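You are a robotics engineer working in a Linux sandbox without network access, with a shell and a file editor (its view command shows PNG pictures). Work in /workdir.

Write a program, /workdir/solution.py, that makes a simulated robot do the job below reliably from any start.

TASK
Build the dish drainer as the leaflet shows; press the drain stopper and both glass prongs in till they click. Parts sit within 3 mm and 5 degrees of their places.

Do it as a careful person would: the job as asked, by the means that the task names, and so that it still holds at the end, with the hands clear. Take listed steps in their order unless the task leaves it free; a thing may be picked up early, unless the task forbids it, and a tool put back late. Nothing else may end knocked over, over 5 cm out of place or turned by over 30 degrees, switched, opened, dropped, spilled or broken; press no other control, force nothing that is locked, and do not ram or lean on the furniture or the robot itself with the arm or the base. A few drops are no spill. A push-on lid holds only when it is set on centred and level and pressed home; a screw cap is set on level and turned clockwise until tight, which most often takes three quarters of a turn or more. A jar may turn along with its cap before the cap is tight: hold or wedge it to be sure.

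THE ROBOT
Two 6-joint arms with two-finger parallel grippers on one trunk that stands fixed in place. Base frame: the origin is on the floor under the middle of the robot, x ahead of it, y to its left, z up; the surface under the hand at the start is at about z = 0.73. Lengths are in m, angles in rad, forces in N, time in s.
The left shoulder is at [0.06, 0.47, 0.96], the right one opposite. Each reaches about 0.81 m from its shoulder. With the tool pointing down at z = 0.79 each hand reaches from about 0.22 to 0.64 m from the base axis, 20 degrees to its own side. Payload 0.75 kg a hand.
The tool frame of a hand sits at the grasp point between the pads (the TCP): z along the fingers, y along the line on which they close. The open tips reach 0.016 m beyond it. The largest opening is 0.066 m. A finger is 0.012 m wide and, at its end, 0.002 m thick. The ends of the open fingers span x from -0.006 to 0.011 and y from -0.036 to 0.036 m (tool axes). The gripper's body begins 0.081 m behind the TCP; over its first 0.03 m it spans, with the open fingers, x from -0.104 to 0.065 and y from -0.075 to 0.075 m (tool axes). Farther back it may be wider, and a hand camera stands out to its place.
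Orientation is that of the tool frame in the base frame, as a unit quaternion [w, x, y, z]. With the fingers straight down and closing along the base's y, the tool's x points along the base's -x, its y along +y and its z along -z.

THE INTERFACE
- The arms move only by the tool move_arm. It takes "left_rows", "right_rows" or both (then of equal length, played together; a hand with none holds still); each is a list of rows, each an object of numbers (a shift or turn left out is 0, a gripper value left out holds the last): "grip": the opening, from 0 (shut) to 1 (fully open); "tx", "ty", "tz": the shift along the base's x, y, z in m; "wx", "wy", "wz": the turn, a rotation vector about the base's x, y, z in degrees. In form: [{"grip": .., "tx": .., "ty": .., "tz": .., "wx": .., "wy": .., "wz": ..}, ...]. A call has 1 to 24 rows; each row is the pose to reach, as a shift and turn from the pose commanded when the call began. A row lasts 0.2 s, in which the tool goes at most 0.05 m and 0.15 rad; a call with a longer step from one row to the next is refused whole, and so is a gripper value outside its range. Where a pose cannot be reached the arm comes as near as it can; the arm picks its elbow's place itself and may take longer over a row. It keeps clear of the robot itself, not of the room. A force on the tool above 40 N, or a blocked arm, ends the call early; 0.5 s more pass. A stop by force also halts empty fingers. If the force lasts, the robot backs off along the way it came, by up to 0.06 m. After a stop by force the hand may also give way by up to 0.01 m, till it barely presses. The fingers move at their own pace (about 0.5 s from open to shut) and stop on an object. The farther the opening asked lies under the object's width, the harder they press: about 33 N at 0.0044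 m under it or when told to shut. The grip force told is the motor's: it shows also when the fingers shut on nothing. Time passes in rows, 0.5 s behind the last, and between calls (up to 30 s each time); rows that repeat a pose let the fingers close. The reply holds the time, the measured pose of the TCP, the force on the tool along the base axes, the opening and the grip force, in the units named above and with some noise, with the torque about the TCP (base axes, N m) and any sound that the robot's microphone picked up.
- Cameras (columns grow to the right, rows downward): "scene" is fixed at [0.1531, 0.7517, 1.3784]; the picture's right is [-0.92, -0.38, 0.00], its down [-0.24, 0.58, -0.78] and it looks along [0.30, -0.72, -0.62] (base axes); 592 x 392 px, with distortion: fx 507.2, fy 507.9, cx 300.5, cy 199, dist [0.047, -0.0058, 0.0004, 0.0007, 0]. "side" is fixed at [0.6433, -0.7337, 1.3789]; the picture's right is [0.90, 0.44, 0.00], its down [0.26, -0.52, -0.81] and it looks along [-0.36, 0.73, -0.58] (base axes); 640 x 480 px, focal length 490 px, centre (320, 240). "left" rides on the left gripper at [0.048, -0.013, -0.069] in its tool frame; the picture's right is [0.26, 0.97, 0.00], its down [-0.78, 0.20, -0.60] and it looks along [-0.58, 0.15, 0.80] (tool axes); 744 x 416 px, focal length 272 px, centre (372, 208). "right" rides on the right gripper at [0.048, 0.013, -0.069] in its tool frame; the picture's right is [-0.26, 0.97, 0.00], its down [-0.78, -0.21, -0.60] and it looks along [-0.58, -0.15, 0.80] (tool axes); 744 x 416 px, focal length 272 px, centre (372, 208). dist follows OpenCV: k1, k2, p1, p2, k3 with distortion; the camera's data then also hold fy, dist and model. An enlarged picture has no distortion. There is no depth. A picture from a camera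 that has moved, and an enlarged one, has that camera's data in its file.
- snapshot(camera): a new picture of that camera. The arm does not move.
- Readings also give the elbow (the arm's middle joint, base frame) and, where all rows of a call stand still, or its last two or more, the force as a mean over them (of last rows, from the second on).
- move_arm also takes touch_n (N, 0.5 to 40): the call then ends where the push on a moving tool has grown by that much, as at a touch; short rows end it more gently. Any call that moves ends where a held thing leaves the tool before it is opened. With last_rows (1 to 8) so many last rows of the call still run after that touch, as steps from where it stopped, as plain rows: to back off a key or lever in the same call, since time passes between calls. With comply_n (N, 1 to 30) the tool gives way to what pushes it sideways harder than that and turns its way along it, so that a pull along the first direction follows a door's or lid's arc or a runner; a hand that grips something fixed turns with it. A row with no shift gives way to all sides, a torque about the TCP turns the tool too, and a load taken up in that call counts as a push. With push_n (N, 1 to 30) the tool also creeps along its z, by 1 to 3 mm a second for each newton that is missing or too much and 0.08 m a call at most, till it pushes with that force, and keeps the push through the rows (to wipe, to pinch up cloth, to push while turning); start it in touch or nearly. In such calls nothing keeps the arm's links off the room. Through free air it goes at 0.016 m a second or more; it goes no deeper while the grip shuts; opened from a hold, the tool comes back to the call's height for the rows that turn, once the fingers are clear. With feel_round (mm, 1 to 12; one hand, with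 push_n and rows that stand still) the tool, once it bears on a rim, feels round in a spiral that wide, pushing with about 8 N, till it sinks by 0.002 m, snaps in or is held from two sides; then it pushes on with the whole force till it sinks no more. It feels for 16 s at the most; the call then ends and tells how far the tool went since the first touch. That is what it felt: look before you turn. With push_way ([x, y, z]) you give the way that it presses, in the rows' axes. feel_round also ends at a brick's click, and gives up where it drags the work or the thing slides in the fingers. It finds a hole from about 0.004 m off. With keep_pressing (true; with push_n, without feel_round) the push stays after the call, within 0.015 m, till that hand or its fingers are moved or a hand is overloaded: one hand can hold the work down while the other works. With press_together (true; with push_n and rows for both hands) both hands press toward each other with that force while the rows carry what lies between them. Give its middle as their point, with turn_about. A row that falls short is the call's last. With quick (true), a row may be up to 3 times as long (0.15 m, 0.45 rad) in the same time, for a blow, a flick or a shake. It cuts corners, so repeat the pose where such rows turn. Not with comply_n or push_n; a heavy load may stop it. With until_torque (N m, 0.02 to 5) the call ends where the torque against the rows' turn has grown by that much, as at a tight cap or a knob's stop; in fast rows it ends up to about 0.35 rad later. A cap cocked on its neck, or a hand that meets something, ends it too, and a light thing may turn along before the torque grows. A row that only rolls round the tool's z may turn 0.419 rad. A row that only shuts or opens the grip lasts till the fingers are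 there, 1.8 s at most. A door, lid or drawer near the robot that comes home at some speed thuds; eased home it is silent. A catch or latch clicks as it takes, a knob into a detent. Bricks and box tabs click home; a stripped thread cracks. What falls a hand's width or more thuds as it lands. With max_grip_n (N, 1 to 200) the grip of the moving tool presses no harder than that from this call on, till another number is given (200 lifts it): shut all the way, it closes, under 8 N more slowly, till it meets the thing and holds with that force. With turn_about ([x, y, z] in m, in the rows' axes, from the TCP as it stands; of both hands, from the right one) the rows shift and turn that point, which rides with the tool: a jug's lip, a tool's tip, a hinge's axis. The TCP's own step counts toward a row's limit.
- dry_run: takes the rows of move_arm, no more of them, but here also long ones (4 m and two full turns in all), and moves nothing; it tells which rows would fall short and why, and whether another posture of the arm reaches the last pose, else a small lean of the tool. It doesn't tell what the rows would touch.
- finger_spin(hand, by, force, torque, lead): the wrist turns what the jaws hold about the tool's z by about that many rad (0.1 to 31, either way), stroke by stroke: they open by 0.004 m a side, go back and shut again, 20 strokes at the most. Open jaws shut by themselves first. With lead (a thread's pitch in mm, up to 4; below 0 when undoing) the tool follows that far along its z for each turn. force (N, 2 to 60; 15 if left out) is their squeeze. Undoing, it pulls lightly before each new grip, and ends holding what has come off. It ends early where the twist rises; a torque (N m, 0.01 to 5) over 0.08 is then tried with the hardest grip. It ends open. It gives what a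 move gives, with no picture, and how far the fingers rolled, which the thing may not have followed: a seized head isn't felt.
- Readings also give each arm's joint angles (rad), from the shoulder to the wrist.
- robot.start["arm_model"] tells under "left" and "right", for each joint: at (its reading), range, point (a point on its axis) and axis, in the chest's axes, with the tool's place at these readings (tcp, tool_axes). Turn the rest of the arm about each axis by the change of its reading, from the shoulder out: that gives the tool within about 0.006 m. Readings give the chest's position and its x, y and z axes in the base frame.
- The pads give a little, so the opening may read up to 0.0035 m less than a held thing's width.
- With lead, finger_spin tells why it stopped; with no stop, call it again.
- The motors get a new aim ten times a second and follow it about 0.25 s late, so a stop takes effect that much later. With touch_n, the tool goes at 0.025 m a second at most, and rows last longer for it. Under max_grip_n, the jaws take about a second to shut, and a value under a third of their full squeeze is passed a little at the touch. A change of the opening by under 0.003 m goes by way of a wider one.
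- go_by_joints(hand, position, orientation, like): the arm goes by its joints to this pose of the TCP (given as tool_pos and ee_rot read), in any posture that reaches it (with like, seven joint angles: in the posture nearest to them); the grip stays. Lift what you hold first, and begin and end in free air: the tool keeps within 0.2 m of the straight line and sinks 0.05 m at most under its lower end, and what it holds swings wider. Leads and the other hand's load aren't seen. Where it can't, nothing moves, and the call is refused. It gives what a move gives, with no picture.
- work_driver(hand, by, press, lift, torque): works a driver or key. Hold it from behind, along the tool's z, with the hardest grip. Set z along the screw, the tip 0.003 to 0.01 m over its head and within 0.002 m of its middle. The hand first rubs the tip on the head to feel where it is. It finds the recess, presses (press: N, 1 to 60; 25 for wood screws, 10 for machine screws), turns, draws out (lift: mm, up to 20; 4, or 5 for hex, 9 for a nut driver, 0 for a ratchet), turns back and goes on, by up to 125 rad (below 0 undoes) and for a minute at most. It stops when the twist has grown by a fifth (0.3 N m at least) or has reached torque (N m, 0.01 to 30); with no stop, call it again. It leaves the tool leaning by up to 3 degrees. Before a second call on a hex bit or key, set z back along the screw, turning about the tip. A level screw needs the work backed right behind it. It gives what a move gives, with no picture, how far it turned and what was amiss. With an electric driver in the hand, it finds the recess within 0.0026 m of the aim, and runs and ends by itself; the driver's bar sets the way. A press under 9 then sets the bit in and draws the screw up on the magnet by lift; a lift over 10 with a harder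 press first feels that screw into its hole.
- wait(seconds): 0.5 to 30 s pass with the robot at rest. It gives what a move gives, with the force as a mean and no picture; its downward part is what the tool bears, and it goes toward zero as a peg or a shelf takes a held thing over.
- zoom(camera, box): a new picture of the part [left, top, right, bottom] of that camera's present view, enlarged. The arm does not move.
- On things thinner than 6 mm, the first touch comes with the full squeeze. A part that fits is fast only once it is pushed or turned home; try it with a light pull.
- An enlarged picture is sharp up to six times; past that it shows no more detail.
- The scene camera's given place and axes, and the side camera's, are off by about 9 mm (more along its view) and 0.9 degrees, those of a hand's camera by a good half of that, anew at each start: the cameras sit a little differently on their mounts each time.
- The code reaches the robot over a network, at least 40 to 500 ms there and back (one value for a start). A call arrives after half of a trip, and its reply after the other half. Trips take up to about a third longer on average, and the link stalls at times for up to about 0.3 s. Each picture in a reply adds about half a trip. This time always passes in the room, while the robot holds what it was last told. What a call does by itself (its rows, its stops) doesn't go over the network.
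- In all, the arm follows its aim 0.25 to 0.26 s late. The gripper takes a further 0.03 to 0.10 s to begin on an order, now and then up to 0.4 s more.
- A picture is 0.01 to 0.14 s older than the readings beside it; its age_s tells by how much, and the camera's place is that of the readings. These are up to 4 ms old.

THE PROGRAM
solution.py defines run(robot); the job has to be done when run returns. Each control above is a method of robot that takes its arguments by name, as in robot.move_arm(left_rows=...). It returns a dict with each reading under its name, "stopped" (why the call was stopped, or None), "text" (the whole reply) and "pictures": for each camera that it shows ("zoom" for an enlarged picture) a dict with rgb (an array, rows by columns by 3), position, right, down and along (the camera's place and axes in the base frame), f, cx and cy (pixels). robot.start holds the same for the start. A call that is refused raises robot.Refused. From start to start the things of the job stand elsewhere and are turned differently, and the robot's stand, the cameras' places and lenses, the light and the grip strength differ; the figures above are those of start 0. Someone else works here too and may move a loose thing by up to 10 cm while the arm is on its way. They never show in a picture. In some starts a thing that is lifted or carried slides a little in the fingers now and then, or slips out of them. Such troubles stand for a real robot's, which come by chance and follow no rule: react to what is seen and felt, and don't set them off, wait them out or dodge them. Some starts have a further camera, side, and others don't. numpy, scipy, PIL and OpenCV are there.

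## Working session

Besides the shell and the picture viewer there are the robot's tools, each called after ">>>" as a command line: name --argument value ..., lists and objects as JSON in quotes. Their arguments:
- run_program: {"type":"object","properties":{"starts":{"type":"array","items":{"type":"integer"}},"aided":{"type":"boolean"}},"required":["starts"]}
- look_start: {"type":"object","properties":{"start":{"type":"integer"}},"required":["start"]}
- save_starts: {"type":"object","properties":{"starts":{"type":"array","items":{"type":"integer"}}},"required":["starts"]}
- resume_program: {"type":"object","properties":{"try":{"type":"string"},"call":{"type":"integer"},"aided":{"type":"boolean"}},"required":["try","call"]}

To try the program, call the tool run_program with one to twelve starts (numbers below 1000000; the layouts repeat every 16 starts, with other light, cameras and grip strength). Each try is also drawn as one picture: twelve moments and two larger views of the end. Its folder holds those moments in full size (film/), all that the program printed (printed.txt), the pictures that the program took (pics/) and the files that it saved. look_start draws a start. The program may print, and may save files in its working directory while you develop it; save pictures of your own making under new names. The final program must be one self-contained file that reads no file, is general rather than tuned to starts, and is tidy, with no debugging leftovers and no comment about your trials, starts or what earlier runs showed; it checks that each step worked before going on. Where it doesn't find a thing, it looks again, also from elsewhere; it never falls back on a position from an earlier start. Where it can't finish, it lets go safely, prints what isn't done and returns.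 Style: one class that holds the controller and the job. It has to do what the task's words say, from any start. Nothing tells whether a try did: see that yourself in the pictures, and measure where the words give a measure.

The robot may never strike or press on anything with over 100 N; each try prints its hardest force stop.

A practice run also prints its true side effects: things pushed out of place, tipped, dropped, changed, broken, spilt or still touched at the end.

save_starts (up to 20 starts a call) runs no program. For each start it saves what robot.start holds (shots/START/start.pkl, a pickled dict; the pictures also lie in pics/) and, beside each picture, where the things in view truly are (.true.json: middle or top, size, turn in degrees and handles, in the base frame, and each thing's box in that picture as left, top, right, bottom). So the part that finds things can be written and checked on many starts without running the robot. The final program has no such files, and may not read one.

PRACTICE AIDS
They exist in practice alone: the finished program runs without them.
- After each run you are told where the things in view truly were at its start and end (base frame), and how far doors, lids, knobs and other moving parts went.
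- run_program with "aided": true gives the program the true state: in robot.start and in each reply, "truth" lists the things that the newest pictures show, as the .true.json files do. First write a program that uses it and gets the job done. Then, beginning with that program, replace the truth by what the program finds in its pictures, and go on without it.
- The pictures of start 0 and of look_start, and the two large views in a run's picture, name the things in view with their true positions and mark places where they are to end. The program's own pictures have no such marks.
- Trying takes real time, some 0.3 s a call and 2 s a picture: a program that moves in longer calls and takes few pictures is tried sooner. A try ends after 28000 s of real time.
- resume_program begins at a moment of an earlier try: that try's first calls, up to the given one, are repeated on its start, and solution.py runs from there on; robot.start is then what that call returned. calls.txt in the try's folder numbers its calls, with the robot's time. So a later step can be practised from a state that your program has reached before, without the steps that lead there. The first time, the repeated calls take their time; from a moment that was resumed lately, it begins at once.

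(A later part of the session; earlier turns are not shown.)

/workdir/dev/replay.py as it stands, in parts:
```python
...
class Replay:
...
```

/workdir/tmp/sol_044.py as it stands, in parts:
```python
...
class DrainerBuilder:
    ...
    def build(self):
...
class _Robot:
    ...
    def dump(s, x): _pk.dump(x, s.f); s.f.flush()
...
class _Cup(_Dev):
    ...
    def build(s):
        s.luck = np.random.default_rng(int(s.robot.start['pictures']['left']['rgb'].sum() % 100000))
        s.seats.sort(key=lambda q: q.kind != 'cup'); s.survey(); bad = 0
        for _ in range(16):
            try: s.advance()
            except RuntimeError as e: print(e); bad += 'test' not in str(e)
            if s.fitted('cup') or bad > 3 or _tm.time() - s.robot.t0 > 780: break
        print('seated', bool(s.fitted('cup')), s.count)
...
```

>>> run_program --starts '[0,1,2,3,4,5,7,8,9,10]' --aided true

```text
start 0: the program ran to its end; ended at 249 s after 137 calls; force stops 0; side effects: none; picture: runs/044_start0/film.png
truly, at the start (base frame, m): drainer base middle [0.494, -0.008, 0.742], turned -89.0 degrees; drainer rail middle [0.273, 0.077, 0.741], turned -92.0 degrees; drainer rail middle [0.328, -0.156, 0.741], turned -76.0 degrees; plate hoop middle [0.434, 0.403, 0.789], turned -82.0 degrees; plate hoop middle [0.439, 0.365, 0.789], turned -82.0 degrees; plate hoop middle [0.444, 0.327, 0.789], turned -82.0 degrees; plate hoop middle [0.449, 0.29, 0.789], turned -82.0 degrees; plate hoop middle [0.454, 0.252, 0.789], turned -82.0 degrees; cutlery cup middle [0.439, -0.251, 0.775], turned -87.0 degrees; cup divider middle [0.412, -0.374, 0.792], turned -81.0 degrees; glass prong middle [0.618, -0.279, 0.793], turned 99.0 degrees; glass prong middle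 [0.626, -0.331, 0.793], turned 99.0 degrees; drain stopper middle [0.308, -0.292, 0.743], turned -37.0 degrees; hoop holder middle [0.444, 0.327, 0.752], turned -82.0 degrees; divider rack middle [0.412, -0.374, 0.75], turned -81.0 degrees; prong holder middle [0.622, -0.305, 0.74], turned -81.0 degrees
truly, at the end (base frame, m): drainer base middle [0.494, -0.008, 0.742], turned -89.0 degrees; drainer rail middle [0.273, 0.077, 0.741], turned -92.0 degrees; drainer rail middle [0.328, -0.156, 0.741], turned -76.0 degrees; plate hoop middle [0.434, 0.403, 0.789], turned -82.0 degrees; plate hoop middle [0.439, 0.365, 0.789], turned -82.0 degrees; plate hoop middle [0.444, 0.327, 0.789], turned -82.0 degrees; plate hoop middle [0.449, 0.29, 0.789], turned -82.0 degrees; plate hoop middle [0.454, 0.252, 0.789], turned -82.0 degrees; cutlery cup middle [0.539, -0.12, 0.783], turned 91.0 degrees; cup divider middle [0.412, -0.374, 0.792], turned -81.0 degrees; glass prong middle [0.619, -0.279, 0.793], turned 98.0 degrees; glass prong middle [0.626, -0.331, 0.793], turned 98.0 degrees; drain stopper middle [0.308, -0.292, 0.743], turned -37.0 degrees; prong holder middle [0.623, -0.305, 0.74], turned -82.0 degrees; leaflet middle [0.727, -0.001, 0.863], turned -91.0 degrees; divider rack middle [0.412, -0.374, 0.75], turned -81.0 degrees
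test drop
test drop
seated True 9

start 1: the program ran to its end; ended at 143 s after 87 calls; force stops 0; side effects: none; picture: runs/044_start1/film.png
truly, at the start (base frame, m): drainer base middle [0.544, 0.037, 0.742], turned -87.0 degrees; drainer rail middle [0.353, 0.18, 0.741], turned -98.0 degrees; drainer rail middle [0.368, -0.046, 0.741], turned -107.0 degrees; plate hoop middle [0.604, 0.45, 0.789], turned -84.0 degrees; plate hoop middle [0.608, 0.412, 0.789], turned -84.0 degrees; plate hoop middle [0.612, 0.374, 0.789], turned -84.0 degrees; plate hoop middle [0.615, 0.337, 0.789], turned -84.0 degrees; plate hoop middle [0.619, 0.299, 0.789], turned -84.0 degrees; cutlery cup middle [0.502, -0.194, 0.775], turned 3.0 degrees; cup divider middle [0.418, -0.216, 0.792], turned -75.0 degrees; glass prong middle [0.619, -0.219, 0.793], turned 89.0 degrees; glass prong middle [0.618, -0.271, 0.793], turned 89.0 degrees; drain stopper middle [0.357, -0.304, 0.743], turned -127.0 degrees; divider rack middle [0.418, -0.216, 0.75], turned -75.0 degrees; hoop holder middle [0.612, 0.374, 0.752], turned -84.0 degrees
truly, at the end (base frame, m): drainer base middle [0.544, 0.037, 0.742], turned -87.0 degrees; drainer rail middle [0.353, 0.18, 0.741], turned -98.0 degrees; drainer rail middle [0.368, -0.046, 0.741], turned -107.0 degrees; plate hoop middle [0.604, 0.45, 0.789], turned -84.0 degrees; plate hoop middle [0.608, 0.412, 0.789], turned -84.0 degrees; plate hoop middle [0.612, 0.374, 0.789], turned -84.0 degrees; plate hoop middle [0.615, 0.337, 0.789], turned -84.0 degrees; plate hoop middle [0.619, 0.299, 0.789], turned -84.0 degrees; cutlery cup middle [0.593, -0.072, 0.783], turned -87.0 degrees; cup divider middle [0.399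, -0.225, 0.792], turned -63.0 degrees; glass prong middle [0.619, -0.219, 0.793], turned 89.0 degrees; glass prong middle [0.618, -0.271, 0.793], turned 89.0 degrees; drain stopper middle [0.357, -0.304, 0.743], turned -127.0 degrees; prong holder middle [0.619, -0.245, 0.74], turned -91.0 degrees; divider rack middle [0.399, -0.226, 0.75], turned -63.0 degrees; leaflet middle [0.772, 0.017, 0.863], turned -90.0 degrees
test drop
seated True 9

start 2: the program ran to its end; ended at 479 s after 221 calls; force stops 0; side effects: dd cup on the floor; picture: runs/044_start2/film.png
truly, at the start (base frame, m): drainer base middle [0.539, -0.027, 0.742], turned -91.0 degrees; drainer rail middle [0.377, 0.106, 0.741], turned -102.0 degrees; drainer rail middle [0.399, -0.14, 0.741], turned -88.0 degrees; plate hoop middle [0.502, 0.349, 0.789], turned -63.0 degrees; plate hoop middle [0.519, 0.315, 0.789], turned -63.0 degrees; plate hoop middle [0.537, 0.281, 0.789], turned -63.0 degrees; plate hoop middle [0.554, 0.248, 0.789], turned -63.0 degrees; plate hoop middle [0.571, 0.214, 0.789], turned -63.0 degrees; cutlery cup middle [0.405, -0.325, 0.775], turned 10.0 degrees; cup divider middle [0.506, -0.375, 0.792], turned -97.0 degrees; glass prong middle [0.579, -0.29, 0.793], turned 112.0 degrees; glass prong middle [0.598, -0.339, 0.793], turned 112.0 degrees; drain stopper middle [0.448, -0.231, 0.743], turned -65.0 degrees; hoop holder middle [0.537, 0.281, 0.752], turned -63.0 degrees; divider rack middle [0.506, -0.375, 0.75], turned -97.0 degrees; prong holder middle [0.588, -0.315, 0.74], turned -68.0 degrees
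truly, at the end (base frame, m): drainer base middle [0.539, -0.027, 0.742], turned -91.0 degrees; drainer rail middle [0.377, 0.106, 0.741], turned -102.0 degrees; drainer rail middle [0.399, -0.14, 0.741], turned -88.0 degrees; plate hoop middle [0.502, 0.349, 0.789], turned -63.0 degrees; plate hoop middle [0.519, 0.315, 0.789], turned -63.0 degrees; plate hoop middle [0.537, 0.281, 0.789], turned -63.0 degrees; plate hoop middle [0.554, 0.248, 0.789], turned -63.0 degrees; plate hoop middle [0.571, 0.214, 0.789], turned -63.0 degrees; cutlery cup middle [-0.592, -1.248, 0.028], turned 40.0 degrees; cup divider middle [0.506, -0.375, 0.792], turned -97.0 degrees; glass prong middle [0.579, -0.29, 0.793], turned 112.0 degrees; glass prong middle [0.598, -0.339, 0.793], turned 112.0 degrees; drain stopper middle [0.448, -0.231, 0.743], turned -65.0 degrees; leaflet middle [0.772, -0.039, 0.863], turned -91.0 degrees; prong holder middle [0.588, -0.315, 0.74], turned -68.0 degrees; hoop holder middle [0.537, 0.281, 0.752], turned -63.0 degrees
test drop
test drop
the cup cannot be got at
the cup cannot be got at
the cup cannot be got at
the cup cannot be got at
seated False 2

start 3: the program ran to its end; ended at 491 s after 236 calls; force stops 0; side effects: none; picture: runs/044_start3/film.png
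truly, at the start (base frame, m): drainer base middle [0.546, 0.113, 0.742], turned -90.0 degrees; drainer rail middle [0.342, 0.202, 0.741], turned -79.0 degrees; drainer rail middle [0.384, -0.064, 0.741], turned -91.0 degrees; plate hoop middle [0.504, 0.502, 0.789], turned -80.0 degrees; plate hoop middle [0.511, 0.465, 0.789], turned -80.0 degrees; plate hoop middle [0.517, 0.427, 0.789], turned -80.0 degrees; plate hoop middle [0.524, 0.39, 0.789], turned -80.0 degrees; plate hoop middle [0.531, 0.352, 0.789], turned -80.0 degrees; cutlery cup middle [0.476, -0.144, 0.775], turned -93.0 degrees; cup divider middle [0.606, -0.297, 0.792], turned -65.0 degrees; glass prong middle [0.582, -0.097, 0.793], turned 86.0 degrees; glass prong middle [0.579, -0.149, 0.793], turned 86.0 degrees; drain stopper middle [0.356, 0.068, 0.743], turned -63.0 degrees; hoop holder middle [0.517, 0.427, 0.752], turned -80.0 degrees; prong holder middle [0.58, -0.123, 0.74], turned -94.0 degrees
truly, at the end (base frame, m): drainer base middle [0.525, 0.115, 0.742], turned -90.0 degrees; drainer rail middle [0.342, 0.202, 0.741], turned -79.0 degrees; drainer rail middle [0.384, -0.064, 0.741], turned -91.0 degrees; plate hoop middle [0.504, 0.502, 0.789], turned -80.0 degrees; plate hoop middle [0.511, 0.465, 0.789], turned -80.0 degrees; plate hoop middle [0.517, 0.427, 0.789], turned -80.0 degrees; plate hoop middle [0.524, 0.39, 0.789], turned -80.0 degrees; plate hoop middle [0.531, 0.352, 0.789], turned -80.0 degrees; cutlery cup middle [0.481, 0.109, 0.79], turned -52.0 degrees; cup divider middle [0.606, -0.297, 0.792], turned -65.0 degrees; glass prong middle [0.582, -0.097, 0.793], turned 86.0 degrees; glass prong middle [0.579, -0.149, 0.793], turned 86.0 degrees; drain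 stopper middle [0.356, 0.068, 0.743], turned -63.0 degrees; prong holder middle [0.58, -0.123, 0.74], turned -94.0 degrees; leaflet middle [0.775, 0.076, 0.863], turned -90.0 degrees; hoop holder middle [0.517, 0.427, 0.752], turned -80.0 degrees
test drop
test drop
the cup cannot be got at
the base is not where it was
the cup cannot be got at
seated False 2

start 4: the program ran to its end; ended at 265 s after 140 calls; force stops 0; side effects: none; picture: runs/044_start4/film.png
truly, at the start (base frame, m): drainer base middle [0.536, 0.055, 0.742], turned -85.0 degrees; drainer rail middle [0.37, 0.336, 0.741], turned -70.0 degrees; drainer rail middle [0.359, -0.008, 0.741], turned -80.0 degrees; plate hoop middle [0.567, 0.433, 0.789], turned -86.0 degrees; plate hoop middle [0.57, 0.395, 0.789], turned -86.0 degrees; plate hoop middle [0.572, 0.357, 0.789], turned -86.0 degrees; plate hoop middle [0.574, 0.319, 0.789], turned -86.0 degrees; plate hoop middle [0.577, 0.281, 0.789], turned -86.0 degrees; cutlery cup middle [0.482, -0.206, 0.775], turned -108.0 degrees; cup divider middle [0.369, -0.18, 0.792], turned -80.0 degrees; glass prong middle [0.599, -0.208, 0.793], turned 87.0 degrees; glass prong middle [0.596, -0.26, 0.793], turned 87.0 degrees; drain stopper middle [0.705, -0.34, 0.743], turned -32.0 degrees; divider rack middle [0.369, -0.18, 0.75], turned -80.0 degrees; hoop holder middle [0.572, 0.357, 0.752], turned -86.0 degrees; prong holder middle [0.598, -0.234, 0.74], turned -93.0 degrees
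truly, at the end (base frame, m): drainer base middle [0.497, 0.012, 0.742], turned -84.0 degrees; drainer rail middle [0.37, 0.336, 0.741], turned -70.0 degrees; drainer rail middle [0.359, -0.008, 0.741], turned -80.0 degrees; plate hoop middle [0.567, 0.433, 0.789], turned -86.0 degrees; plate hoop middle [0.57, 0.395, 0.789], turned -86.0 degrees; plate hoop middle [0.572, 0.357, 0.789], turned -86.0 degrees; plate hoop middle [0.574, 0.319, 0.789], turned -86.0 degrees; plate hoop middle [0.577, 0.281, 0.789], turned -86.0 degrees; cutlery cup middle [0.64, -0.084, 0.785], turned -85.0 degrees; cup divider middle [0.369, -0.18, 0.792], turned -80.0 degrees; glass prong middle [0.599, -0.208, 0.793], turned 87.0 degrees; glass prong middle [0.596, -0.26, 0.793], turned 87.0 degrees; drain stopper middle [0.705, -0.34, 0.743], turned -32.0 degrees; leaflet middle [0.77, 0.009, 0.863], turned -91.0 degrees; prong holder middle [0.598, -0.234, 0.74], turned -93.0 degrees; hoop holder middle [0.572, 0.357, 0.752], turned -86.0 degrees
test drop
test drop
the cup cannot be got at
the cup cannot be got at
the cup cannot be got at
the cup cannot be got at
seated False 2

start 5: the program ran to its end; ended at 251 s after 114 calls; force stops 0; side effects: none; picture: runs/044_start5/film.png
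truly, at the start (base frame, m): drainer base middle [0.458, -0.071, 0.742], turned -88.0 degrees; drainer rail middle [0.271, 0.098, 0.741], turned 116.0 degrees; drainer rail middle [0.271, -0.167, 0.741], turned -109.0 degrees; plate hoop middle [0.495, 0.345, 0.789], turned -71.0 degrees; plate hoop middle [0.507, 0.309, 0.789], turned -71.0 degrees; plate hoop middle [0.52, 0.273, 0.789], turned -71.0 degrees; plate hoop middle [0.532, 0.237, 0.789], turned -71.0 degrees; plate hoop middle [0.545, 0.201, 0.789], turned -71.0 degrees; cutlery cup middle [0.294, -0.419, 0.775], turned -78.0 degrees; cup divider middle [0.285, -0.318, 0.792], turned -96.0 degrees; glass prong middle [0.549, -0.337, 0.793], turned 62.0 degrees; glass prong middle [0.524, -0.383, 0.793], turned 62.0 degrees; drain stopper middle [0.412, -0.439, 0.743], turned -85.0 degrees; divider rack middle [0.285, -0.318, 0.75], turned -96.0 degrees; hoop holder middle [0.52, 0.273, 0.752], turned -71.0 degrees; prong holder middle [0.537, -0.36, 0.74], turned -118.0 degrees
truly, at the end (base frame, m): drainer base middle [0.458, -0.071, 0.742], turned -88.0 degrees; drainer rail middle [0.271, 0.098, 0.741], turned 116.0 degrees; drainer rail middle [0.271, -0.167, 0.741], turned -109.0 degrees; plate hoop middle [0.495, 0.345, 0.789], turned -71.0 degrees; plate hoop middle [0.507, 0.309, 0.789], turned -71.0 degrees; plate hoop middle [0.52, 0.273, 0.789], turned -71.0 degrees; plate hoop middle [0.532, 0.237, 0.789], turned -71.0 degrees; plate hoop middle [0.545, 0.201, 0.789], turned -71.0 degrees; cutlery cup middle [0.473, -0.189, 0.779], turned 22.0 degrees; cup divider middle [0.285, -0.318, 0.792], turned -96.0 degrees; glass prong middle [0.549, -0.337, 0.793], turned 62.0 degrees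; glass prong middle [0.524, -0.383, 0.793], turned 62.0 degrees; drain stopper middle [0.412, -0.439, 0.743], turned -85.0 degrees; prong holder middle [0.537, -0.36, 0.74], turned -118.0 degrees; leaflet middle [0.687, -0.07, 0.863], turned -90.0 degrees; divider rack middle [0.285, -0.318, 0.75], turned -96.0 degrees
test drop
test drop
the cup cannot be got at
the cup cannot be got at
the cup cannot be got at
the cup cannot be got at
seated False 2

start 7: the program ran to its end; ended at 355 s after 191 calls; force stops 0; side effects: none; picture: runs/044_start7/film.png
truly, at the start (base frame, m): drainer base middle [0.471, -0.08, 0.742], turned -93.0 degrees; drainer rail middle [0.364, 0.214, 0.741], turned 108.0 degrees; drainer rail middle [0.287, 0.059, 0.741], turned -89.0 degrees; plate hoop middle [0.538, 0.351, 0.789], turned -98.0 degrees; plate hoop middle [0.533, 0.313, 0.789], turned -98.0 degrees; plate hoop middle [0.527, 0.276, 0.789], turned -98.0 degrees; plate hoop middle [0.522, 0.238, 0.789], turned -98.0 degrees; plate hoop middle [0.516, 0.2, 0.789], turned -98.0 degrees; cutlery cup middle [0.299, -0.235, 0.775], turned -175.0 degrees; cup divider middle [0.48, -0.449, 0.792], turned -65.0 degrees; glass prong middle [0.566, -0.293, 0.793], turned 95.0 degrees; glass prong middle [0.571, -0.345, 0.793], turned 95.0 degrees; drain stopper middle [0.321, -0.124, 0.743], turned -153.0 degrees; hoop holder middle [0.527, 0.276, 0.752], turned -98.0 degrees; prong holder middle [0.568, -0.319, 0.74], turned -85.0 degrees
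truly, at the end (base frame, m): drainer base middle [0.471, -0.08, 0.742], turned -93.0 degrees; drainer rail middle [0.364, 0.214, 0.741], turned 108.0 degrees; drainer rail middle [0.287, 0.059, 0.741], turned -89.0 degrees; plate hoop middle [0.538, 0.351, 0.789], turned -98.0 degrees; plate hoop middle [0.533, 0.313, 0.789], turned -98.0 degrees; plate hoop middle [0.527, 0.276, 0.789], turned -98.0 degrees; plate hoop middle [0.522, 0.238, 0.789], turned -98.0 degrees; plate hoop middle [0.516, 0.2, 0.789], turned -98.0 degrees; cutlery cup middle [0.51, -0.194, 0.783], turned 87.0 degrees; cup divider middle [0.48, -0.449, 0.792], turned -65.0 degrees; glass prong middle [0.566, -0.293, 0.793], turned 95.0 degrees; glass prong middle [0.571, -0.345, 0.793], turned 95.0 degrees; drain stopper middle [0.321, -0.124, 0.743], turned -153.0 degrees; prong holder middle [0.568, -0.319, 0.74], turned -85.0 degrees; leaflet middle [0.727, -0.116, 0.863], turned -91.0 degrees; divider rack middle [0.48, -0.449, 0.75], turned -65.0 degrees
test drop
test drop
test drop
seated True 9

start 8: the program ran to its end; ended at 217 s after 112 calls; force stops 0; side effects: none; picture: runs/044_start8/film.png
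truly, at the start (base frame, m): drainer base middle [0.468, -0.022, 0.742], turned -89.0 degrees; drainer rail middle [0.299, 0.111, 0.741], turned -80.0 degrees; drainer rail middle [0.328, -0.118, 0.741], turned -90.0 degrees; plate hoop middle [0.499, 0.406, 0.789], turned -96.0 degrees; plate hoop middle [0.495, 0.369, 0.789], turned -96.0 degrees; plate hoop middle [0.491, 0.331, 0.789], turned -96.0 degrees; plate hoop middle [0.487, 0.293, 0.789], turned -96.0 degrees; plate hoop middle [0.484, 0.255, 0.789], turned -96.0 degrees; cutlery cup middle [0.338, -0.343, 0.775], turned -115.0 degrees; cup divider middle [0.435, -0.386, 0.792], turned -97.0 degrees; glass prong middle [0.568, -0.276, 0.793], turned 91.0 degrees; glass prong middle [0.568, -0.328, 0.793], turned 91.0 degrees; drain stopper middle [0.283, -0.251, 0.743], turned -162.0 degrees; hoop holder middle [0.491, 0.331, 0.752], turned -96.0 degrees; divider rack middle [0.435, -0.386, 0.75], turned -97.0 degrees; prong holder middle [0.568, -0.302, 0.74], turned -89.0 degrees
truly, at the end (base frame, m): drainer base middle [0.468, -0.022, 0.742], turned -89.0 degrees; drainer rail middle [0.299, 0.111, 0.741], turned -80.0 degrees; drainer rail middle [0.328, -0.118, 0.741], turned -90.0 degrees; plate hoop middle [0.499, 0.406, 0.789], turned -96.0 degrees; plate hoop middle [0.495, 0.369, 0.789], turned -96.0 degrees; plate hoop middle [0.491, 0.331, 0.789], turned -96.0 degrees; plate hoop middle [0.487, 0.293, 0.789], turned -96.0 degrees; plate hoop middle [0.484, 0.255, 0.789], turned -96.0 degrees; cutlery cup middle [0.515, -0.133, 0.783], turned 90.0 degrees; cup divider middle [0.435, -0.386, 0.792], turned -97.0 degrees; glass prong middle [0.57, -0.279, 0.793], turned 79.0 degrees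; glass prong middle [0.569, -0.33, 0.793], turned 90.0 degrees; drain stopper middle [0.283, -0.251, 0.743], turned -162.0 degrees; prong holder middle [0.57, -0.305, 0.74], turned -90.0 degrees; leaflet middle [0.709, 0.059, 0.863], turned -89.0 degrees; divider rack middle [0.435, -0.386, 0.75], turned -97.0 degrees
test drop
test drop
seated True 9

start 9: the program ran to its end; ended at 165 s after 87 calls; force stops 0; side effects: none; picture: runs/044_start9/film.png
truly, at the start (base frame, m): drainer base middle [0.488, -0.054, 0.742], turned -88.0 degrees; drainer rail middle [0.302, 0.19, 0.741], turned 75.0 degrees; drainer rail middle [0.313, -0.098, 0.741], turned 112.0 degrees; plate hoop middle [0.439, 0.314, 0.789], turned -93.0 degrees; plate hoop middle [0.437, 0.276, 0.789], turned -93.0 degrees; plate hoop middle [0.435, 0.238, 0.789], turned -93.0 degrees; plate hoop middle [0.433, 0.2, 0.789], turned -93.0 degrees; plate hoop middle [0.431, 0.162, 0.789], turned -93.0 degrees; cutlery cup middle [0.45, -0.299, 0.775], turned -168.0 degrees; cup divider middle [0.519, -0.448, 0.792], turned -73.0 degrees; glass prong middle [0.548, -0.263, 0.793], turned 90.0 degrees; glass prong middle [0.548, -0.315, 0.793], turned 90.0 degrees; drain stopper middle [0.383, -0.346, 0.743], turned -88.0 degrees; hoop holder middle [0.435, 0.238, 0.752], turned -93.0 degrees; prong holder middle [0.548, -0.289, 0.74], turned -90.0 degrees; divider rack middle [0.519, -0.448, 0.75], turned -73.0 degrees
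truly, at the end (base frame, m): drainer base middle [0.488, -0.054, 0.742], turned -88.0 degrees; drainer rail middle [0.302, 0.19, 0.741], turned 75.0 degrees; drainer rail middle [0.313, -0.098, 0.741], turned 112.0 degrees; plate hoop middle [0.439, 0.314, 0.789], turned -93.0 degrees; plate hoop middle [0.437, 0.276, 0.789], turned -93.0 degrees; plate hoop middle [0.435, 0.238, 0.789], turned -93.0 degrees; plate hoop middle [0.433, 0.2, 0.789], turned -93.0 degrees; plate hoop middle [0.431, 0.162, 0.789], turned -93.0 degrees; cutlery cup middle [0.535, -0.164, 0.783], turned -89.0 degrees; cup divider middle [0.519, -0.448, 0.792], turned -73.0 degrees; glass prong middle [0.548, -0.263, 0.793], turned 90.0 degrees; glass prong middle [0.548, -0.315, 0.793], turned 90.0 degrees; drain stopper middle [0.38, -0.344, 0.743], turned -86.0 degrees; prong holder middle [0.548, -0.289, 0.74], turned -90.0 degrees; leaflet middle [0.719, -0.086, 0.863], turned -90.0 degrees; divider rack middle [0.519, -0.448, 0.75], turned -73.0 degrees
test drop
seated True 9

start 10: the program ran to its end; ended at 308 s after 145 calls; force stops 0; side effects: none; picture: runs/044_start10/film.png
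truly, at the start (base frame, m): drainer base middle [0.571, 0.01, 0.742], turned -89.0 degrees; drainer rail middle [0.419, 0.261, 0.741], turned -96.0 degrees; drainer rail middle [0.386, -0.091, 0.741], turned -91.0 degrees; plate hoop middle [0.604, 0.447, 0.789], turned -118.0 degrees; plate hoop middle [0.586, 0.413, 0.789], turned -118.0 degrees; plate hoop middle [0.568, 0.38, 0.789], turned -118.0 degrees; plate hoop middle [0.55, 0.346, 0.789], turned -118.0 degrees; plate hoop middle [0.532, 0.313, 0.789], turned -118.0 degrees; cutlery cup middle [0.438, -0.345, 0.775], turned 45.0 degrees; cup divider middle [0.549, -0.297, 0.792], turned -73.0 degrees; glass prong middle [0.709, -0.201, 0.793], turned 91.0 degrees; glass prong middle [0.71, -0.253, 0.793], turned 91.0 degrees; drain stopper middle [0.48, -0.244, 0.743], turned 84.0 degrees; hoop holder middle [0.568, 0.38, 0.752], turned -118.0 degrees; divider rack middle [0.549, -0.297, 0.75], turned -73.0 degrees
truly, at the end (base frame, m): drainer base middle [0.571, 0.01, 0.742], turned -89.0 degrees; drainer rail middle [0.419, 0.261, 0.741], turned -96.0 degrees; drainer rail middle [0.386, -0.091, 0.741], turned -91.0 degrees; plate hoop middle [0.604, 0.447, 0.789], turned -118.0 degrees; plate hoop middle [0.586, 0.413, 0.789], turned -118.0 degrees; plate hoop middle [0.568, 0.38, 0.789], turned -118.0 degrees; plate hoop middle [0.55, 0.346, 0.789], turned -118.0 degrees; plate hoop middle [0.532, 0.313, 0.789], turned -118.0 degrees; cutlery cup middle [0.517, -0.01, 0.783], turned 159.0 degrees; cup divider middle [0.549, -0.297, 0.792], turned -73.0 degrees; glass prong middle [0.709, -0.201, 0.793], turned 91.0 degrees; glass prong middle [0.71, -0.253, 0.793], turned 91.0 degrees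; drain stopper middle [0.48, -0.244, 0.743], turned 84.0 degrees; leaflet middle [0.82, 0.051, 0.863], turned -89.0 degrees; hoop holder middle [0.568, 0.38, 0.752], turned -118.0 degrees; prong holder middle [0.709, -0.227, 0.74], turned -89.0 degrees
test drop
the cup cannot be got at
the cup cannot be got at
the cup cannot be got at
the cup cannot be got at
seated False 1
```

```bash
cd /workdir; cp tmp/sol_043.py solution.py; for s in 2 3 4 5 10 1 8 0 7 9; do echo "== $s"; grep -E "TESTDROP|find cup|PICK|PASS|PLACE|FAILED|END|grip 0.0000|!!|SLIDE|STUCK" runs/044_start$s/log.txt | cut -c1-150 | head -19; done
```

```text
== 2
24 37s find cup True [0.399 -0.328 0.730] 10 table err [-1.9 -0.8 0.0] tilt 0.0/0
24 37s PICK cup R20/0 real 85
33 62s   grip 0.0000 0.0552
35 64s PLACE cup right [113 44 8]
36 68s TESTDROP
37 71s   !! None thud []
37 71s FAILED test drop
43 84s find cup True [0.415 -0.354 0.730] 158 table err [1.4 -0.7 0.0] tilt 0.0/0
49 101s find cup True [0.417 -0.353 0.730] 158 table err [2.6 0.4 0.0] tilt 0.0/0
49 101s PICK cup R20/0 real 171
58 119s   grip 0.0000 0.0552
60 122s PLACE cup right [113 44 8]
61 125s TESTDROP
63 130s   !! None thud []
63 130s FAILED test drop
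64 132s   !! None thud, thud, thud []
70 143s find cup False baf:0.77/254 prh:0.83/184 prh:0.84/177 prf:0.86/141 prh:0.79/109 prh:0.75/108 prf:0.78/109 prh:0.76/111 prh:0.81/93 prf:0.76/11
82 164s find cup False prh:0.75/94 prh:0.73/99 prh:0.77/90 prh:0.74/96 prh:0.78/100 dih:0.69/194 dih:0.73/204 dih:0.65/196 dih:0.86/58 dih:0.84/59 dih
94 190s find cup True [0.701 -0.248 0.766] -161 table 
== 3
24 36s find cup True [0.474 -0.138 0.730] 88 table err [2.5 0.1 -0.0] tilt 0.0/0
24 36s SLIDE L [-25 0] at [3.0 -103.0 26.0]
33 59s   grip 0.0000 0.0027
40 69s END slid [-20.7 2.9 0.4][0.0 -0.0 -0.0]
40 69s PICK cup R45/24 real 126
49 85s   grip 0.0000 0.0551
51 88s PLACE cup right [113 44 8]
53 96s TESTDROP
54 98s   !! None thud []
54 98s FAILED test drop
60 110s find cup True [0.564 -0.029 0.749] -98 table err [1.1 -0.1 -0.2] tilt 8.3/8
66 123s find cup True [0.565 -0.028 0.749] -97 table err [1.5 -0.1 0.1] tilt 8.3/8
66 123s PICK cup L45/24 real 209
76 147s   grip 0.0000 0.0551
78 150s PLACE cup left [113 44 8]
79 153s TESTDROP
81 157s   !! None thud []
81 157s FAILED test drop
88 172s find cup True [0.701 0.157 0.782] 7 table 
== 4
24 33s find cup True [0.482 -0.204 0.731] 72 table err [-0.3 -0.3 0.0] tilt 0.0/0
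24 33s SLIDE R [-36 -46] at [97.0 -103.0 26.0]
33 54s   grip 0.0000 0.0028
40 64s END slid [-37.2 -43.8 -0.3][-0.0 -0.0 0.6]
40 64s PICK cup R25/0 real 103
49 77s   grip 0.0000 0.0551
51 80s PLACE cup right [113 44 8]
52 83s TESTDROP
53 84s FAILED test drop
59 93s find cup True [0.544 -0.133 0.751] -90 table err [-0.3 -0.2 0.2] tilt 3.2/3
65 109s find cup True [0.544 -0.134 0.750] 90 table err [-0.2 -0.6 0.3] tilt 3.4/3
65 109s PICK cup R25/0 real 173
75 134s   grip 0.0000 0.0551
77 136s PLACE cup right [113 44 8]
78 139s TESTDROP
80 143s FAILED test drop
86 152s find cup True [0.600 -0.087 0.799] -86 table err [0.3 -0.5 -0.3] tilt 109.4/110
92 165s find cup True [0.600 -0.088 0.800] -85 table err [0.3 -0.8 -0.2] tilt 110.6/110
92 165s FAILED the cup cannot be got at
== 5
24 32s find cup True [0.294 -0.419 0.729] 103 table err [3.0 -2.3 0.0] tilt 0.0/0
24 32s PICK cup R5/0 real 62
33 50s   grip 0.0000 0.0551
35 53s PLACE cup right [113 44 8]
36 58s TESTDROP
37 60s   !! None thud []
37 60s FAILED test drop
43 71s find cup True [0.451 -0.275 0.729] 95 table err [1.8 -0.5 0.4] tilt 0.1/0
49 86s find cup True [0.452 -0.275 0.729] 95 table err [2.4 -0.9 0.0] tilt 0.0/0
49 86s PICK cup R0/0 real 143
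58 103s   grip 0.0000 0.0551
60 106s PLACE cup right [113 44 8]
61 109s TESTDROP
63 114s   !! None thud []
63 114s FAILED test drop
69 124s find cup True [0.454 -0.225 0.780] 14 table err [1.4 1.0 -0.1] tilt 93.1/94
75 138s find cup True [0.453 -0.225 0.781] -155 table err [0.9 0.8 0.4] tilt 93.6/94
75 138s FAILED the cup cannot be got at
81 155s find cup True [0.454 -0.225 0.781] 24 table err [1.0 1.1 0.4] tilt 93.2/94
== 10
24 36s find cup True [0.434 -0.347 0.729] 45 table err [-1.0 -1.2 -0.0] tilt 0.0/0
24 36s PICK cup R40/0 real 82
33 57s   grip 0.0000 0.0551
35 60s PLACE cup right [113 44 8]
37 70s TESTDROP
38 74s FAILED test drop
44 87s find cup True [0.766 0.024 0.827] 175 table 
50 102s find cup True [0.764 0.061 0.774] 1 table 
50 102s FAILED the cup cannot be got at
56 118s find cup True [0.735 -0.005 0.785] 4 table 
62 131s find cup False cuh:0.28/156 cuf:0.19/88 cuf:0.27/76 cuf:0.13/169 cuf:0.17/144 cuh:0.26/135 cuf:0.18/161 cuf:0.22/137 cuh:0.22/108 baf:0.74/243
68 144s find cup True [0.734 -0.000 0.790] -41 table 
74 157s find cup True [0.749 0.110 0.780] 155 table 
74 157s FAILED the cup cannot be got at
80 170s find cup True [0.759 0.117 0.772] 172 table 
86 182s find cup False cuh:0.35/135 cuf:0.19/91 cuf:0.25/64 cuf:0.31/151 cuf:0.15/132 cuh:0.11/49 cuf:0.23/192 cuf:0.12/153 cuh:0.21/96 cuh:0.15/175 c
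92 194s find cup False cuh:0.25/132 cuf:0.20/157 cuh:0.17/163 cuf:0.23/164 cuf:0.20/128 cuf:0.12/193 cuf:0.21/156 cuh:0.08/137 baf:0.74/204 baf:0.49/1
104 216s find cup True [0.754 0.259 0.773] 4 table 
110 233s find cup True [0.803 0.160 0.851] -4 table 
== 1
24 31s find cup True [0.496 -0.192 0.730] 3 table err [-0.9 0.0 0.0] tilt 0.0/0
24 31s PICK cup R40/0 real 79
33 52s   grip 0.0000 0.055
35 54s PLACE cup right [113 44 8]
36 59s TESTDROP
37 61s   !! None thud []
37 61s FAILED test drop
43 70s find cup True [0.459 -0.204 0.760] -35 table err [-0.5 -0.7 -0.7] tilt 71.3/72
49 83s find cup True [0.458 -0.205 0.761] 145 table err [-1.8 -0.5 0.7] tilt 72.3/72
49 83s PICK cup R35/42 real 164
60 110s   grip 0.0000 0.002
62 114s PLACE cup right [113 44 8]
87 143s END cup True cuo:0.77/157 cuh:0.82/224 [0.8 -0.5] err [0.0 -1.0 -0.5] tilt 0.4/0
== 8
24 37s find cup True [0.338 -0.343 0.729] 65 table err [1.4 -1.2 0.0] tilt 0.0/0
24 37s PICK cup R5/0 real 78
33 58s   grip 0.0000 0.0552
35 60s PLACE cup right [113 44 8]
36 64s TESTDROP
37 67s   !! None thud []
37 67s FAILED test drop
43 81s find cup True [0.400 -0.291 0.729] 72 table err [3.8 1.0 0.0] tilt 0.0/0
49 98s find cup True [0.399 -0.292 0.729] 72 table err [3.1 0.3 0.0] tilt 0.0/0
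49 98s PICK cup R5/0 real 160
58 116s   grip 0.0000 0.0552
60 119s PLACE cup right [113 44 8]
62 128s TESTDROP
64 133s   !! None thud []
64 133s FAILED test drop
70 144s find cup True [0.613 -0.246 0.741] -159 table err [1.6 1.7 -0.6] tilt 24.9/25
76 160s find cup True [0.614 -0.247 0.740] -160 table err [2.7 0.5 -1.5] tilt 25.1/25
76 160s PICK cup R50/43 real 242
85 178s   grip 0.0000 0.0022
== 0
24 35s find cup True [0.441 -0.249 0.729] 92 table err [1.8 -1.0 0.0] tilt 0.0/0
24 35s PICK cup R15/0 real 71
33 56s   grip 0.0000 0.0551
35 59s PLACE cup right [113 44 8]
36 62s TESTDROP
37 65s   !! None thud []
37 65s FAILED test drop
43 76s find cup True [0.492 -0.217 0.730] 107 table err [4.2 -0.4 0.0] tilt 0.0/0
49 94s find cup True [0.491 -0.217 0.730] 107 table err [2.9 -0.6 0.0] tilt 0.0/0
49 94s PICK cup R15/0 real 150
58 113s   grip 0.0000 0.0551
60 116s PLACE cup right [113 44 8]
62 124s TESTDROP
64 129s   !! None thud []
64 129s FAILED test drop
70 139s find cup True [0.553 -0.213 0.756] 89 table err [1.3 -1.0 -0.3] tilt 88.5/90
77 158s find cup True [0.553 -0.212 0.757] 82 table err [1.4 -0.5 -0.1] tilt 89.4/90
77 158s PICK cup R50/43 real 238
86 176s   grip 0.0000 0.0021
== 7
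24 30s find cup True [0.296 -0.235 0.730] 5 table err [-0.5 1.7 0.0] tilt 0.0/0
24 30s PICK cup R0/0 real 75
33 50s   grip 0.0000 0.0551
35 53s PLACE cup right [113 44 8]
36 57s TESTDROP
37 60s   !! None thud []
37 60s FAILED test drop
44 75s find cup True [0.370 -0.207 0.750] 152 table err [-0.5 1.2 0.2] tilt 0.2/0
50 91s find cup True [0.370 -0.207 0.749] 152 table err [-0.2 1.1 0.1] tilt 0.5/0
50 91s PICK cup R0/0 real 165
60 114s   grip 0.0000 0.0551
62 116s PLACE cup right [113 44 8]
63 120s TESTDROP
65 125s   !! None thud []
65 125s FAILED test drop
74 141s find cup True [0.451 -0.188 0.750] 120 table err [-0.7 0.1 0.7] tilt 14.3/14
81 159s find cup True [0.451 -0.188 0.750] -60 table err [-0.8 0.1 0.2] tilt 14.1/14
81 159s PICK cup R0/0 real 257
91 182s   grip 0.0000 0.0551
== 9
24 40s find cup True [0.450 -0.296 0.730] 12 table err [0.1 -0.9 0.0] tilt 0.0/0
24 40s PICK cup R5/0 real 84
33 63s   grip 0.0000 0.0552
35 66s PLACE cup right [113 44 8]
36 70s TESTDROP
37 73s   !! None thud []
37 73s FAILED test drop
43 84s find cup True [0.452 -0.423 0.757] 84 table err [-1.2 -1.0 -0.2] tilt 89.7/90
49 101s find cup True [0.453 -0.424 0.757] 159 table err [-0.8 -1.4 0.1] tilt 89.3/90
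49 101s PICK cup R50/43 real 172
58 122s   grip 0.0000 0.0021
60 125s PLACE cup right [113 44 8]
87 164s END cup True cuo:0.76/171 cuh:0.84/182 [0.8 -0.1] err [0.2 -0.3 -0.0] tilt 0.4/0
```

View /workdir/runs/044_start2/film.png

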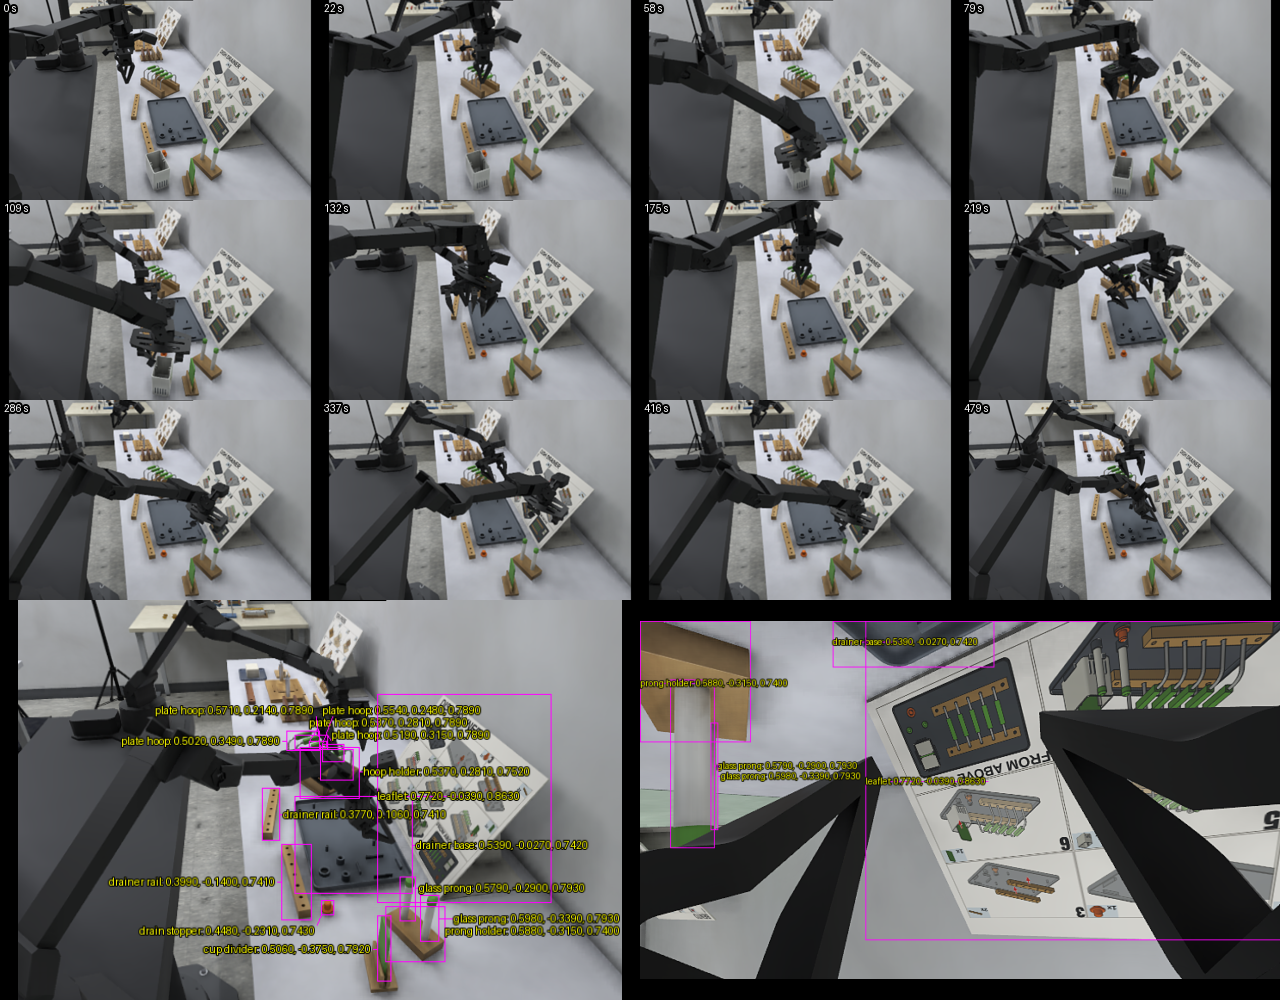

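```bash
cd /workdir/dev && cat replay.py; cat t81.py | head -40; grep -E "TESTDROP|find cup|FAILED" ../runs/044_start3/log.txt | cut -c1-110 | tail -16
```

```text
"replay a logged run offline up to a call"
from off import *
from PIL import Image
class Halt(BaseException): pass
class Replay:
    Refused=ValueError
    def __init__(s,d,stop):
        s.d,s.stop,s.n=d,stop,0; s.L=[x for x in readlog(d) if x[0]!='view']; s.start=s.reply(0)
    def reply(s,n):
        r=s.L[n][3]
        for c,p in r['pictures'].items():
            if p['file'] in picmap(s.d): p['rgb']=np.array(Image.open(picmap(s.d)[p['file']]).convert('RGB'))
        return r
    def __getattr__(s,name):
        def call(**k):
            s.n+=1
            if s.n>s.stop or s.n>=len(s.L): raise Halt
            if s.L[s.n][0]!=name and not {name,s.L[s.n][0]}=={'zoom','snapshot'}: print('MISMATCH',s.n,name,s.L[s.n][0]); raise Halt
            return s.reply(s.n)
        return call
def module(d):
    src=open('/workdir/tmp/sol_%s.py'%d[:3]).read().split('# ================= development')[0]
    m=types.ModuleType('sol'); exec(compile(src,'/workdir/tmp/sol_%s.py'%d[:3],'exec'),m.__dict__); return m
def at_view(d,n,new=None):
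    "state right after the picture of call n was taken; returns module, builder, views"
    cache=f'/workdir/tmp/state_{d}_{n}.pkl'; m=module(d)
    if not os.path.exists(cache):
        r=Replay(d,n); b=m.DrainerBuilder(r); views=[]; nv=b.new_view
        def new_view(*a,**k):
            views.append(nv(*a,**k))
            if r.n>=n: raise Halt
            return views[-1]
        b.new_view=new_view
        try: b.build()
        except Halt: pass
        del b.new_view; b.robot=types.SimpleNamespace(start=r.start)
        pickle.dump((b.__dict__,views[-8:]),open(cache,'wb'))
    state,views=pickle.load(open(cache,'rb')); m=new or m
    b=m.DrainerBuilder.__new__(m.DrainerBuilder); b.__dict__.update(state)
    return m,b,views
exec(open('t80.py').read().split("ims=[]")[0])
import copy
state0=(b.x.copy(),b.P.copy(),L.q,Rr.q)
for roll,dx,dz in [(0,0,0),(-3,0,0),(3,0,0),(6,0,0),(-6,0,0),(0,2,2),(0,-2,-2),(0,2,-2),(0,-2,2),(3,-3,3),(-3,3,-3)]:
    b.x,b.P,L.q,Rr.q=copy.deepcopy(state0)
    T=m.frame(m.PAD+[dx*1e-3,0,dz*1e-3],m.rot((roll*m.DEG,0,0)))@m.frame(-m.PAD)@m.inverse(b.holds['rail'].tools[39])
    b.put(rails[1],L,T,np.zeros(6)); L.held=rails[1]; out=[]
    for k,(a,c) in enumerate([(170,171),(177,178),(182,183)]):
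        view(c,L); vs=[view(a,Rr),view(c,L)]
        b.confirm(b.base,vs,.001)
        try: b.measure_held(L,vs[::-1]); ok='ok'
        except RuntimeError: ok='FAIL'
        x,P=b.x.copy(),b.P.copy(); s=['%.2f'%b.fit(v,rails[1])[0] for v in vs[::-1]]; b.x,b.P=x,P
        g=m.inverse(b.seat_pose(seats[1]))@b.pose(rails[1]); out.append('%s %s %s r%.1f'%(ok,' '.join(s),g[:3,3]*1e3,g[1,2]/m.DEG))
    print((roll,dx,dz),' | '.join(out))
118 237s find cup False cuf:0.10/151 cuh:0.13/125 cuh:0.15/168 cuf:0.46/100 cuf:0.11/152 cuh:0.20/138 cuf:0.18
123 247s find cup False cuf:0.19/119 cuh:0.12/97 cuf:0.22/152 cuh:0.24/179 cuf:0.23/125 baf:0.73/184 baf:0.46/
135 268s find cup True [0.663 0.228 0.818] 67 table 
141 285s find cup True [0.700 0.145 0.784] 169 table 
146 301s FAILED the base is not where it was
152 309s FAILED the cup cannot be got at
158 322s find cup False cuf:0.14/127 cuh:0.14/118 cuf:0.16/195 cuh:0.30/159 cuf:0.20/131 baf:0.71/223 baf:0.49
170 343s find cup False prh:0.82/163 prh:0.76/79 prf:0.72/32 prf:0.76/88 prh:0.74/34 prh:0.73/89 prf:0.75/21 p
182 368s find cup True [0.707 0.292 0.769] 162 table 
188 386s find cup False cuh:0.18/157 cuf:0.39/90 cuf:0.19/137 cuf:0.10/153 cuh:0.18/146 cuf:0.23/139 cuh:0.12/
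193 396s find cup False cuh:0.12/129 cuf:0.07/140 cuh:0.16/130 cuf:0.16/136 cuf:0.15/70 cuf:0.20/159 cuh:0.17/
205 416s find cup True [0.667 0.226 0.813] 65 table 
211 433s find cup False cuh:0.19/158 cuf:0.26/90 cuh:0.14/169 cuf:0.08/163 cuf:0.23/85 cuh:0.09/167 cuf:0.08/1
216 443s find cup False cuf:0.22/180 cuf:0.22/173 cuh:0.24/133 cuh:0.21/153 cuf:0.21/126 cuf:0.22/153 cuh:0.18
228 464s find cup True [0.512 0.142 0.777] 129 table err [-0.9 -0.8 0.5] tilt 74.2/75
236 490s find cup True [0.512 0.142 0.777] 129 table err [-0.7 -0.6 0.4] tilt 74.4/75
```

```bash
cd /workdir/dev && cat > t89.py <<'EOF'
"save the states at the searches for a dropped cup"
from replay import *
import tempfile
for S in sys.argv[1:]:
    S,stop=S.split(':'); d='044_start'+S; os.chdir(tempfile.mkdtemp())
    m=types.ModuleType('sol'); exec(compile(open('/workdir/tmp/sol_044.py').read(),'sol','exec'),m.__dict__)
    r=Replay(d,int(stop)); b=m._Cup(m._Robot(r)); f=b.find
    def find(thing,views,near=None):
        if thing.kind=='cup' and thing.handled:
            st={k:v for k,v in vars(b).items() if k not in('robot','find')}
            vs=[types.SimpleNamespace(**dict(vars(v),image=v.image.astype('u1'),layers=None)) for v in views]
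            C=[t for x in r.L[r.n-5:r.n+1] for t in x[3].get('truth') or [] if t['name']=='cutlery cup']
            pickle.dump((st,thing,vs,near,C[-1] if C else None),open(f'/workdir/tmp/cf_{S}_{r.n:03d}.pkl','wb'))
        return f(thing,views,near)
    b.find=find
    try: b.build()
    except Halt: pass
EOF
export OMP_NUM_THREADS=1; (timeout 280 python3 t89.py 10:70 2:96 1:50 7:82 > /dev/null 2>../tmp/e1 & timeout 280 python3 t89.py 3:120 9:50 8:77 >/dev/null 2>../tmp/e2; wait); tail -3 ../tmp/e1 ../tmp/e2; ls ../tmp/cf_*
```

```text
../tmp/cf_10_044.pkl
../tmp/cf_10_050.pkl
../tmp/cf_10_056.pkl
../tmp/cf_10_062.pkl
../tmp/cf_10_068.pkl
../tmp/cf_1_043.pkl
../tmp/cf_1_049.pkl
../tmp/cf_2_043.pkl
../tmp/cf_2_049.pkl
../tmp/cf_2_070.pkl
../tmp/cf_2_082.pkl
../tmp/cf_2_094.pkl
../tmp/cf_3_060.pkl
../tmp/cf_3_066.pkl
../tmp/cf_3_088.pkl
../tmp/cf_3_094.pkl
../tmp/cf_3_100.pkl
../tmp/cf_3_112.pkl
../tmp/cf_3_118.pkl
../tmp/cf_7_044.pkl
../tmp/cf_7_050.pkl
../tmp/cf_7_074.pkl
../tmp/cf_7_081.pkl
../tmp/cf_8_043.pkl
../tmp/cf_8_049.pkl
../tmp/cf_8_070.pkl
../tmp/cf_8_076.pkl
../tmp/cf_9_043.pkl
../tmp/cf_9_049.pkl
tail: option used in invalid context -- 3
```

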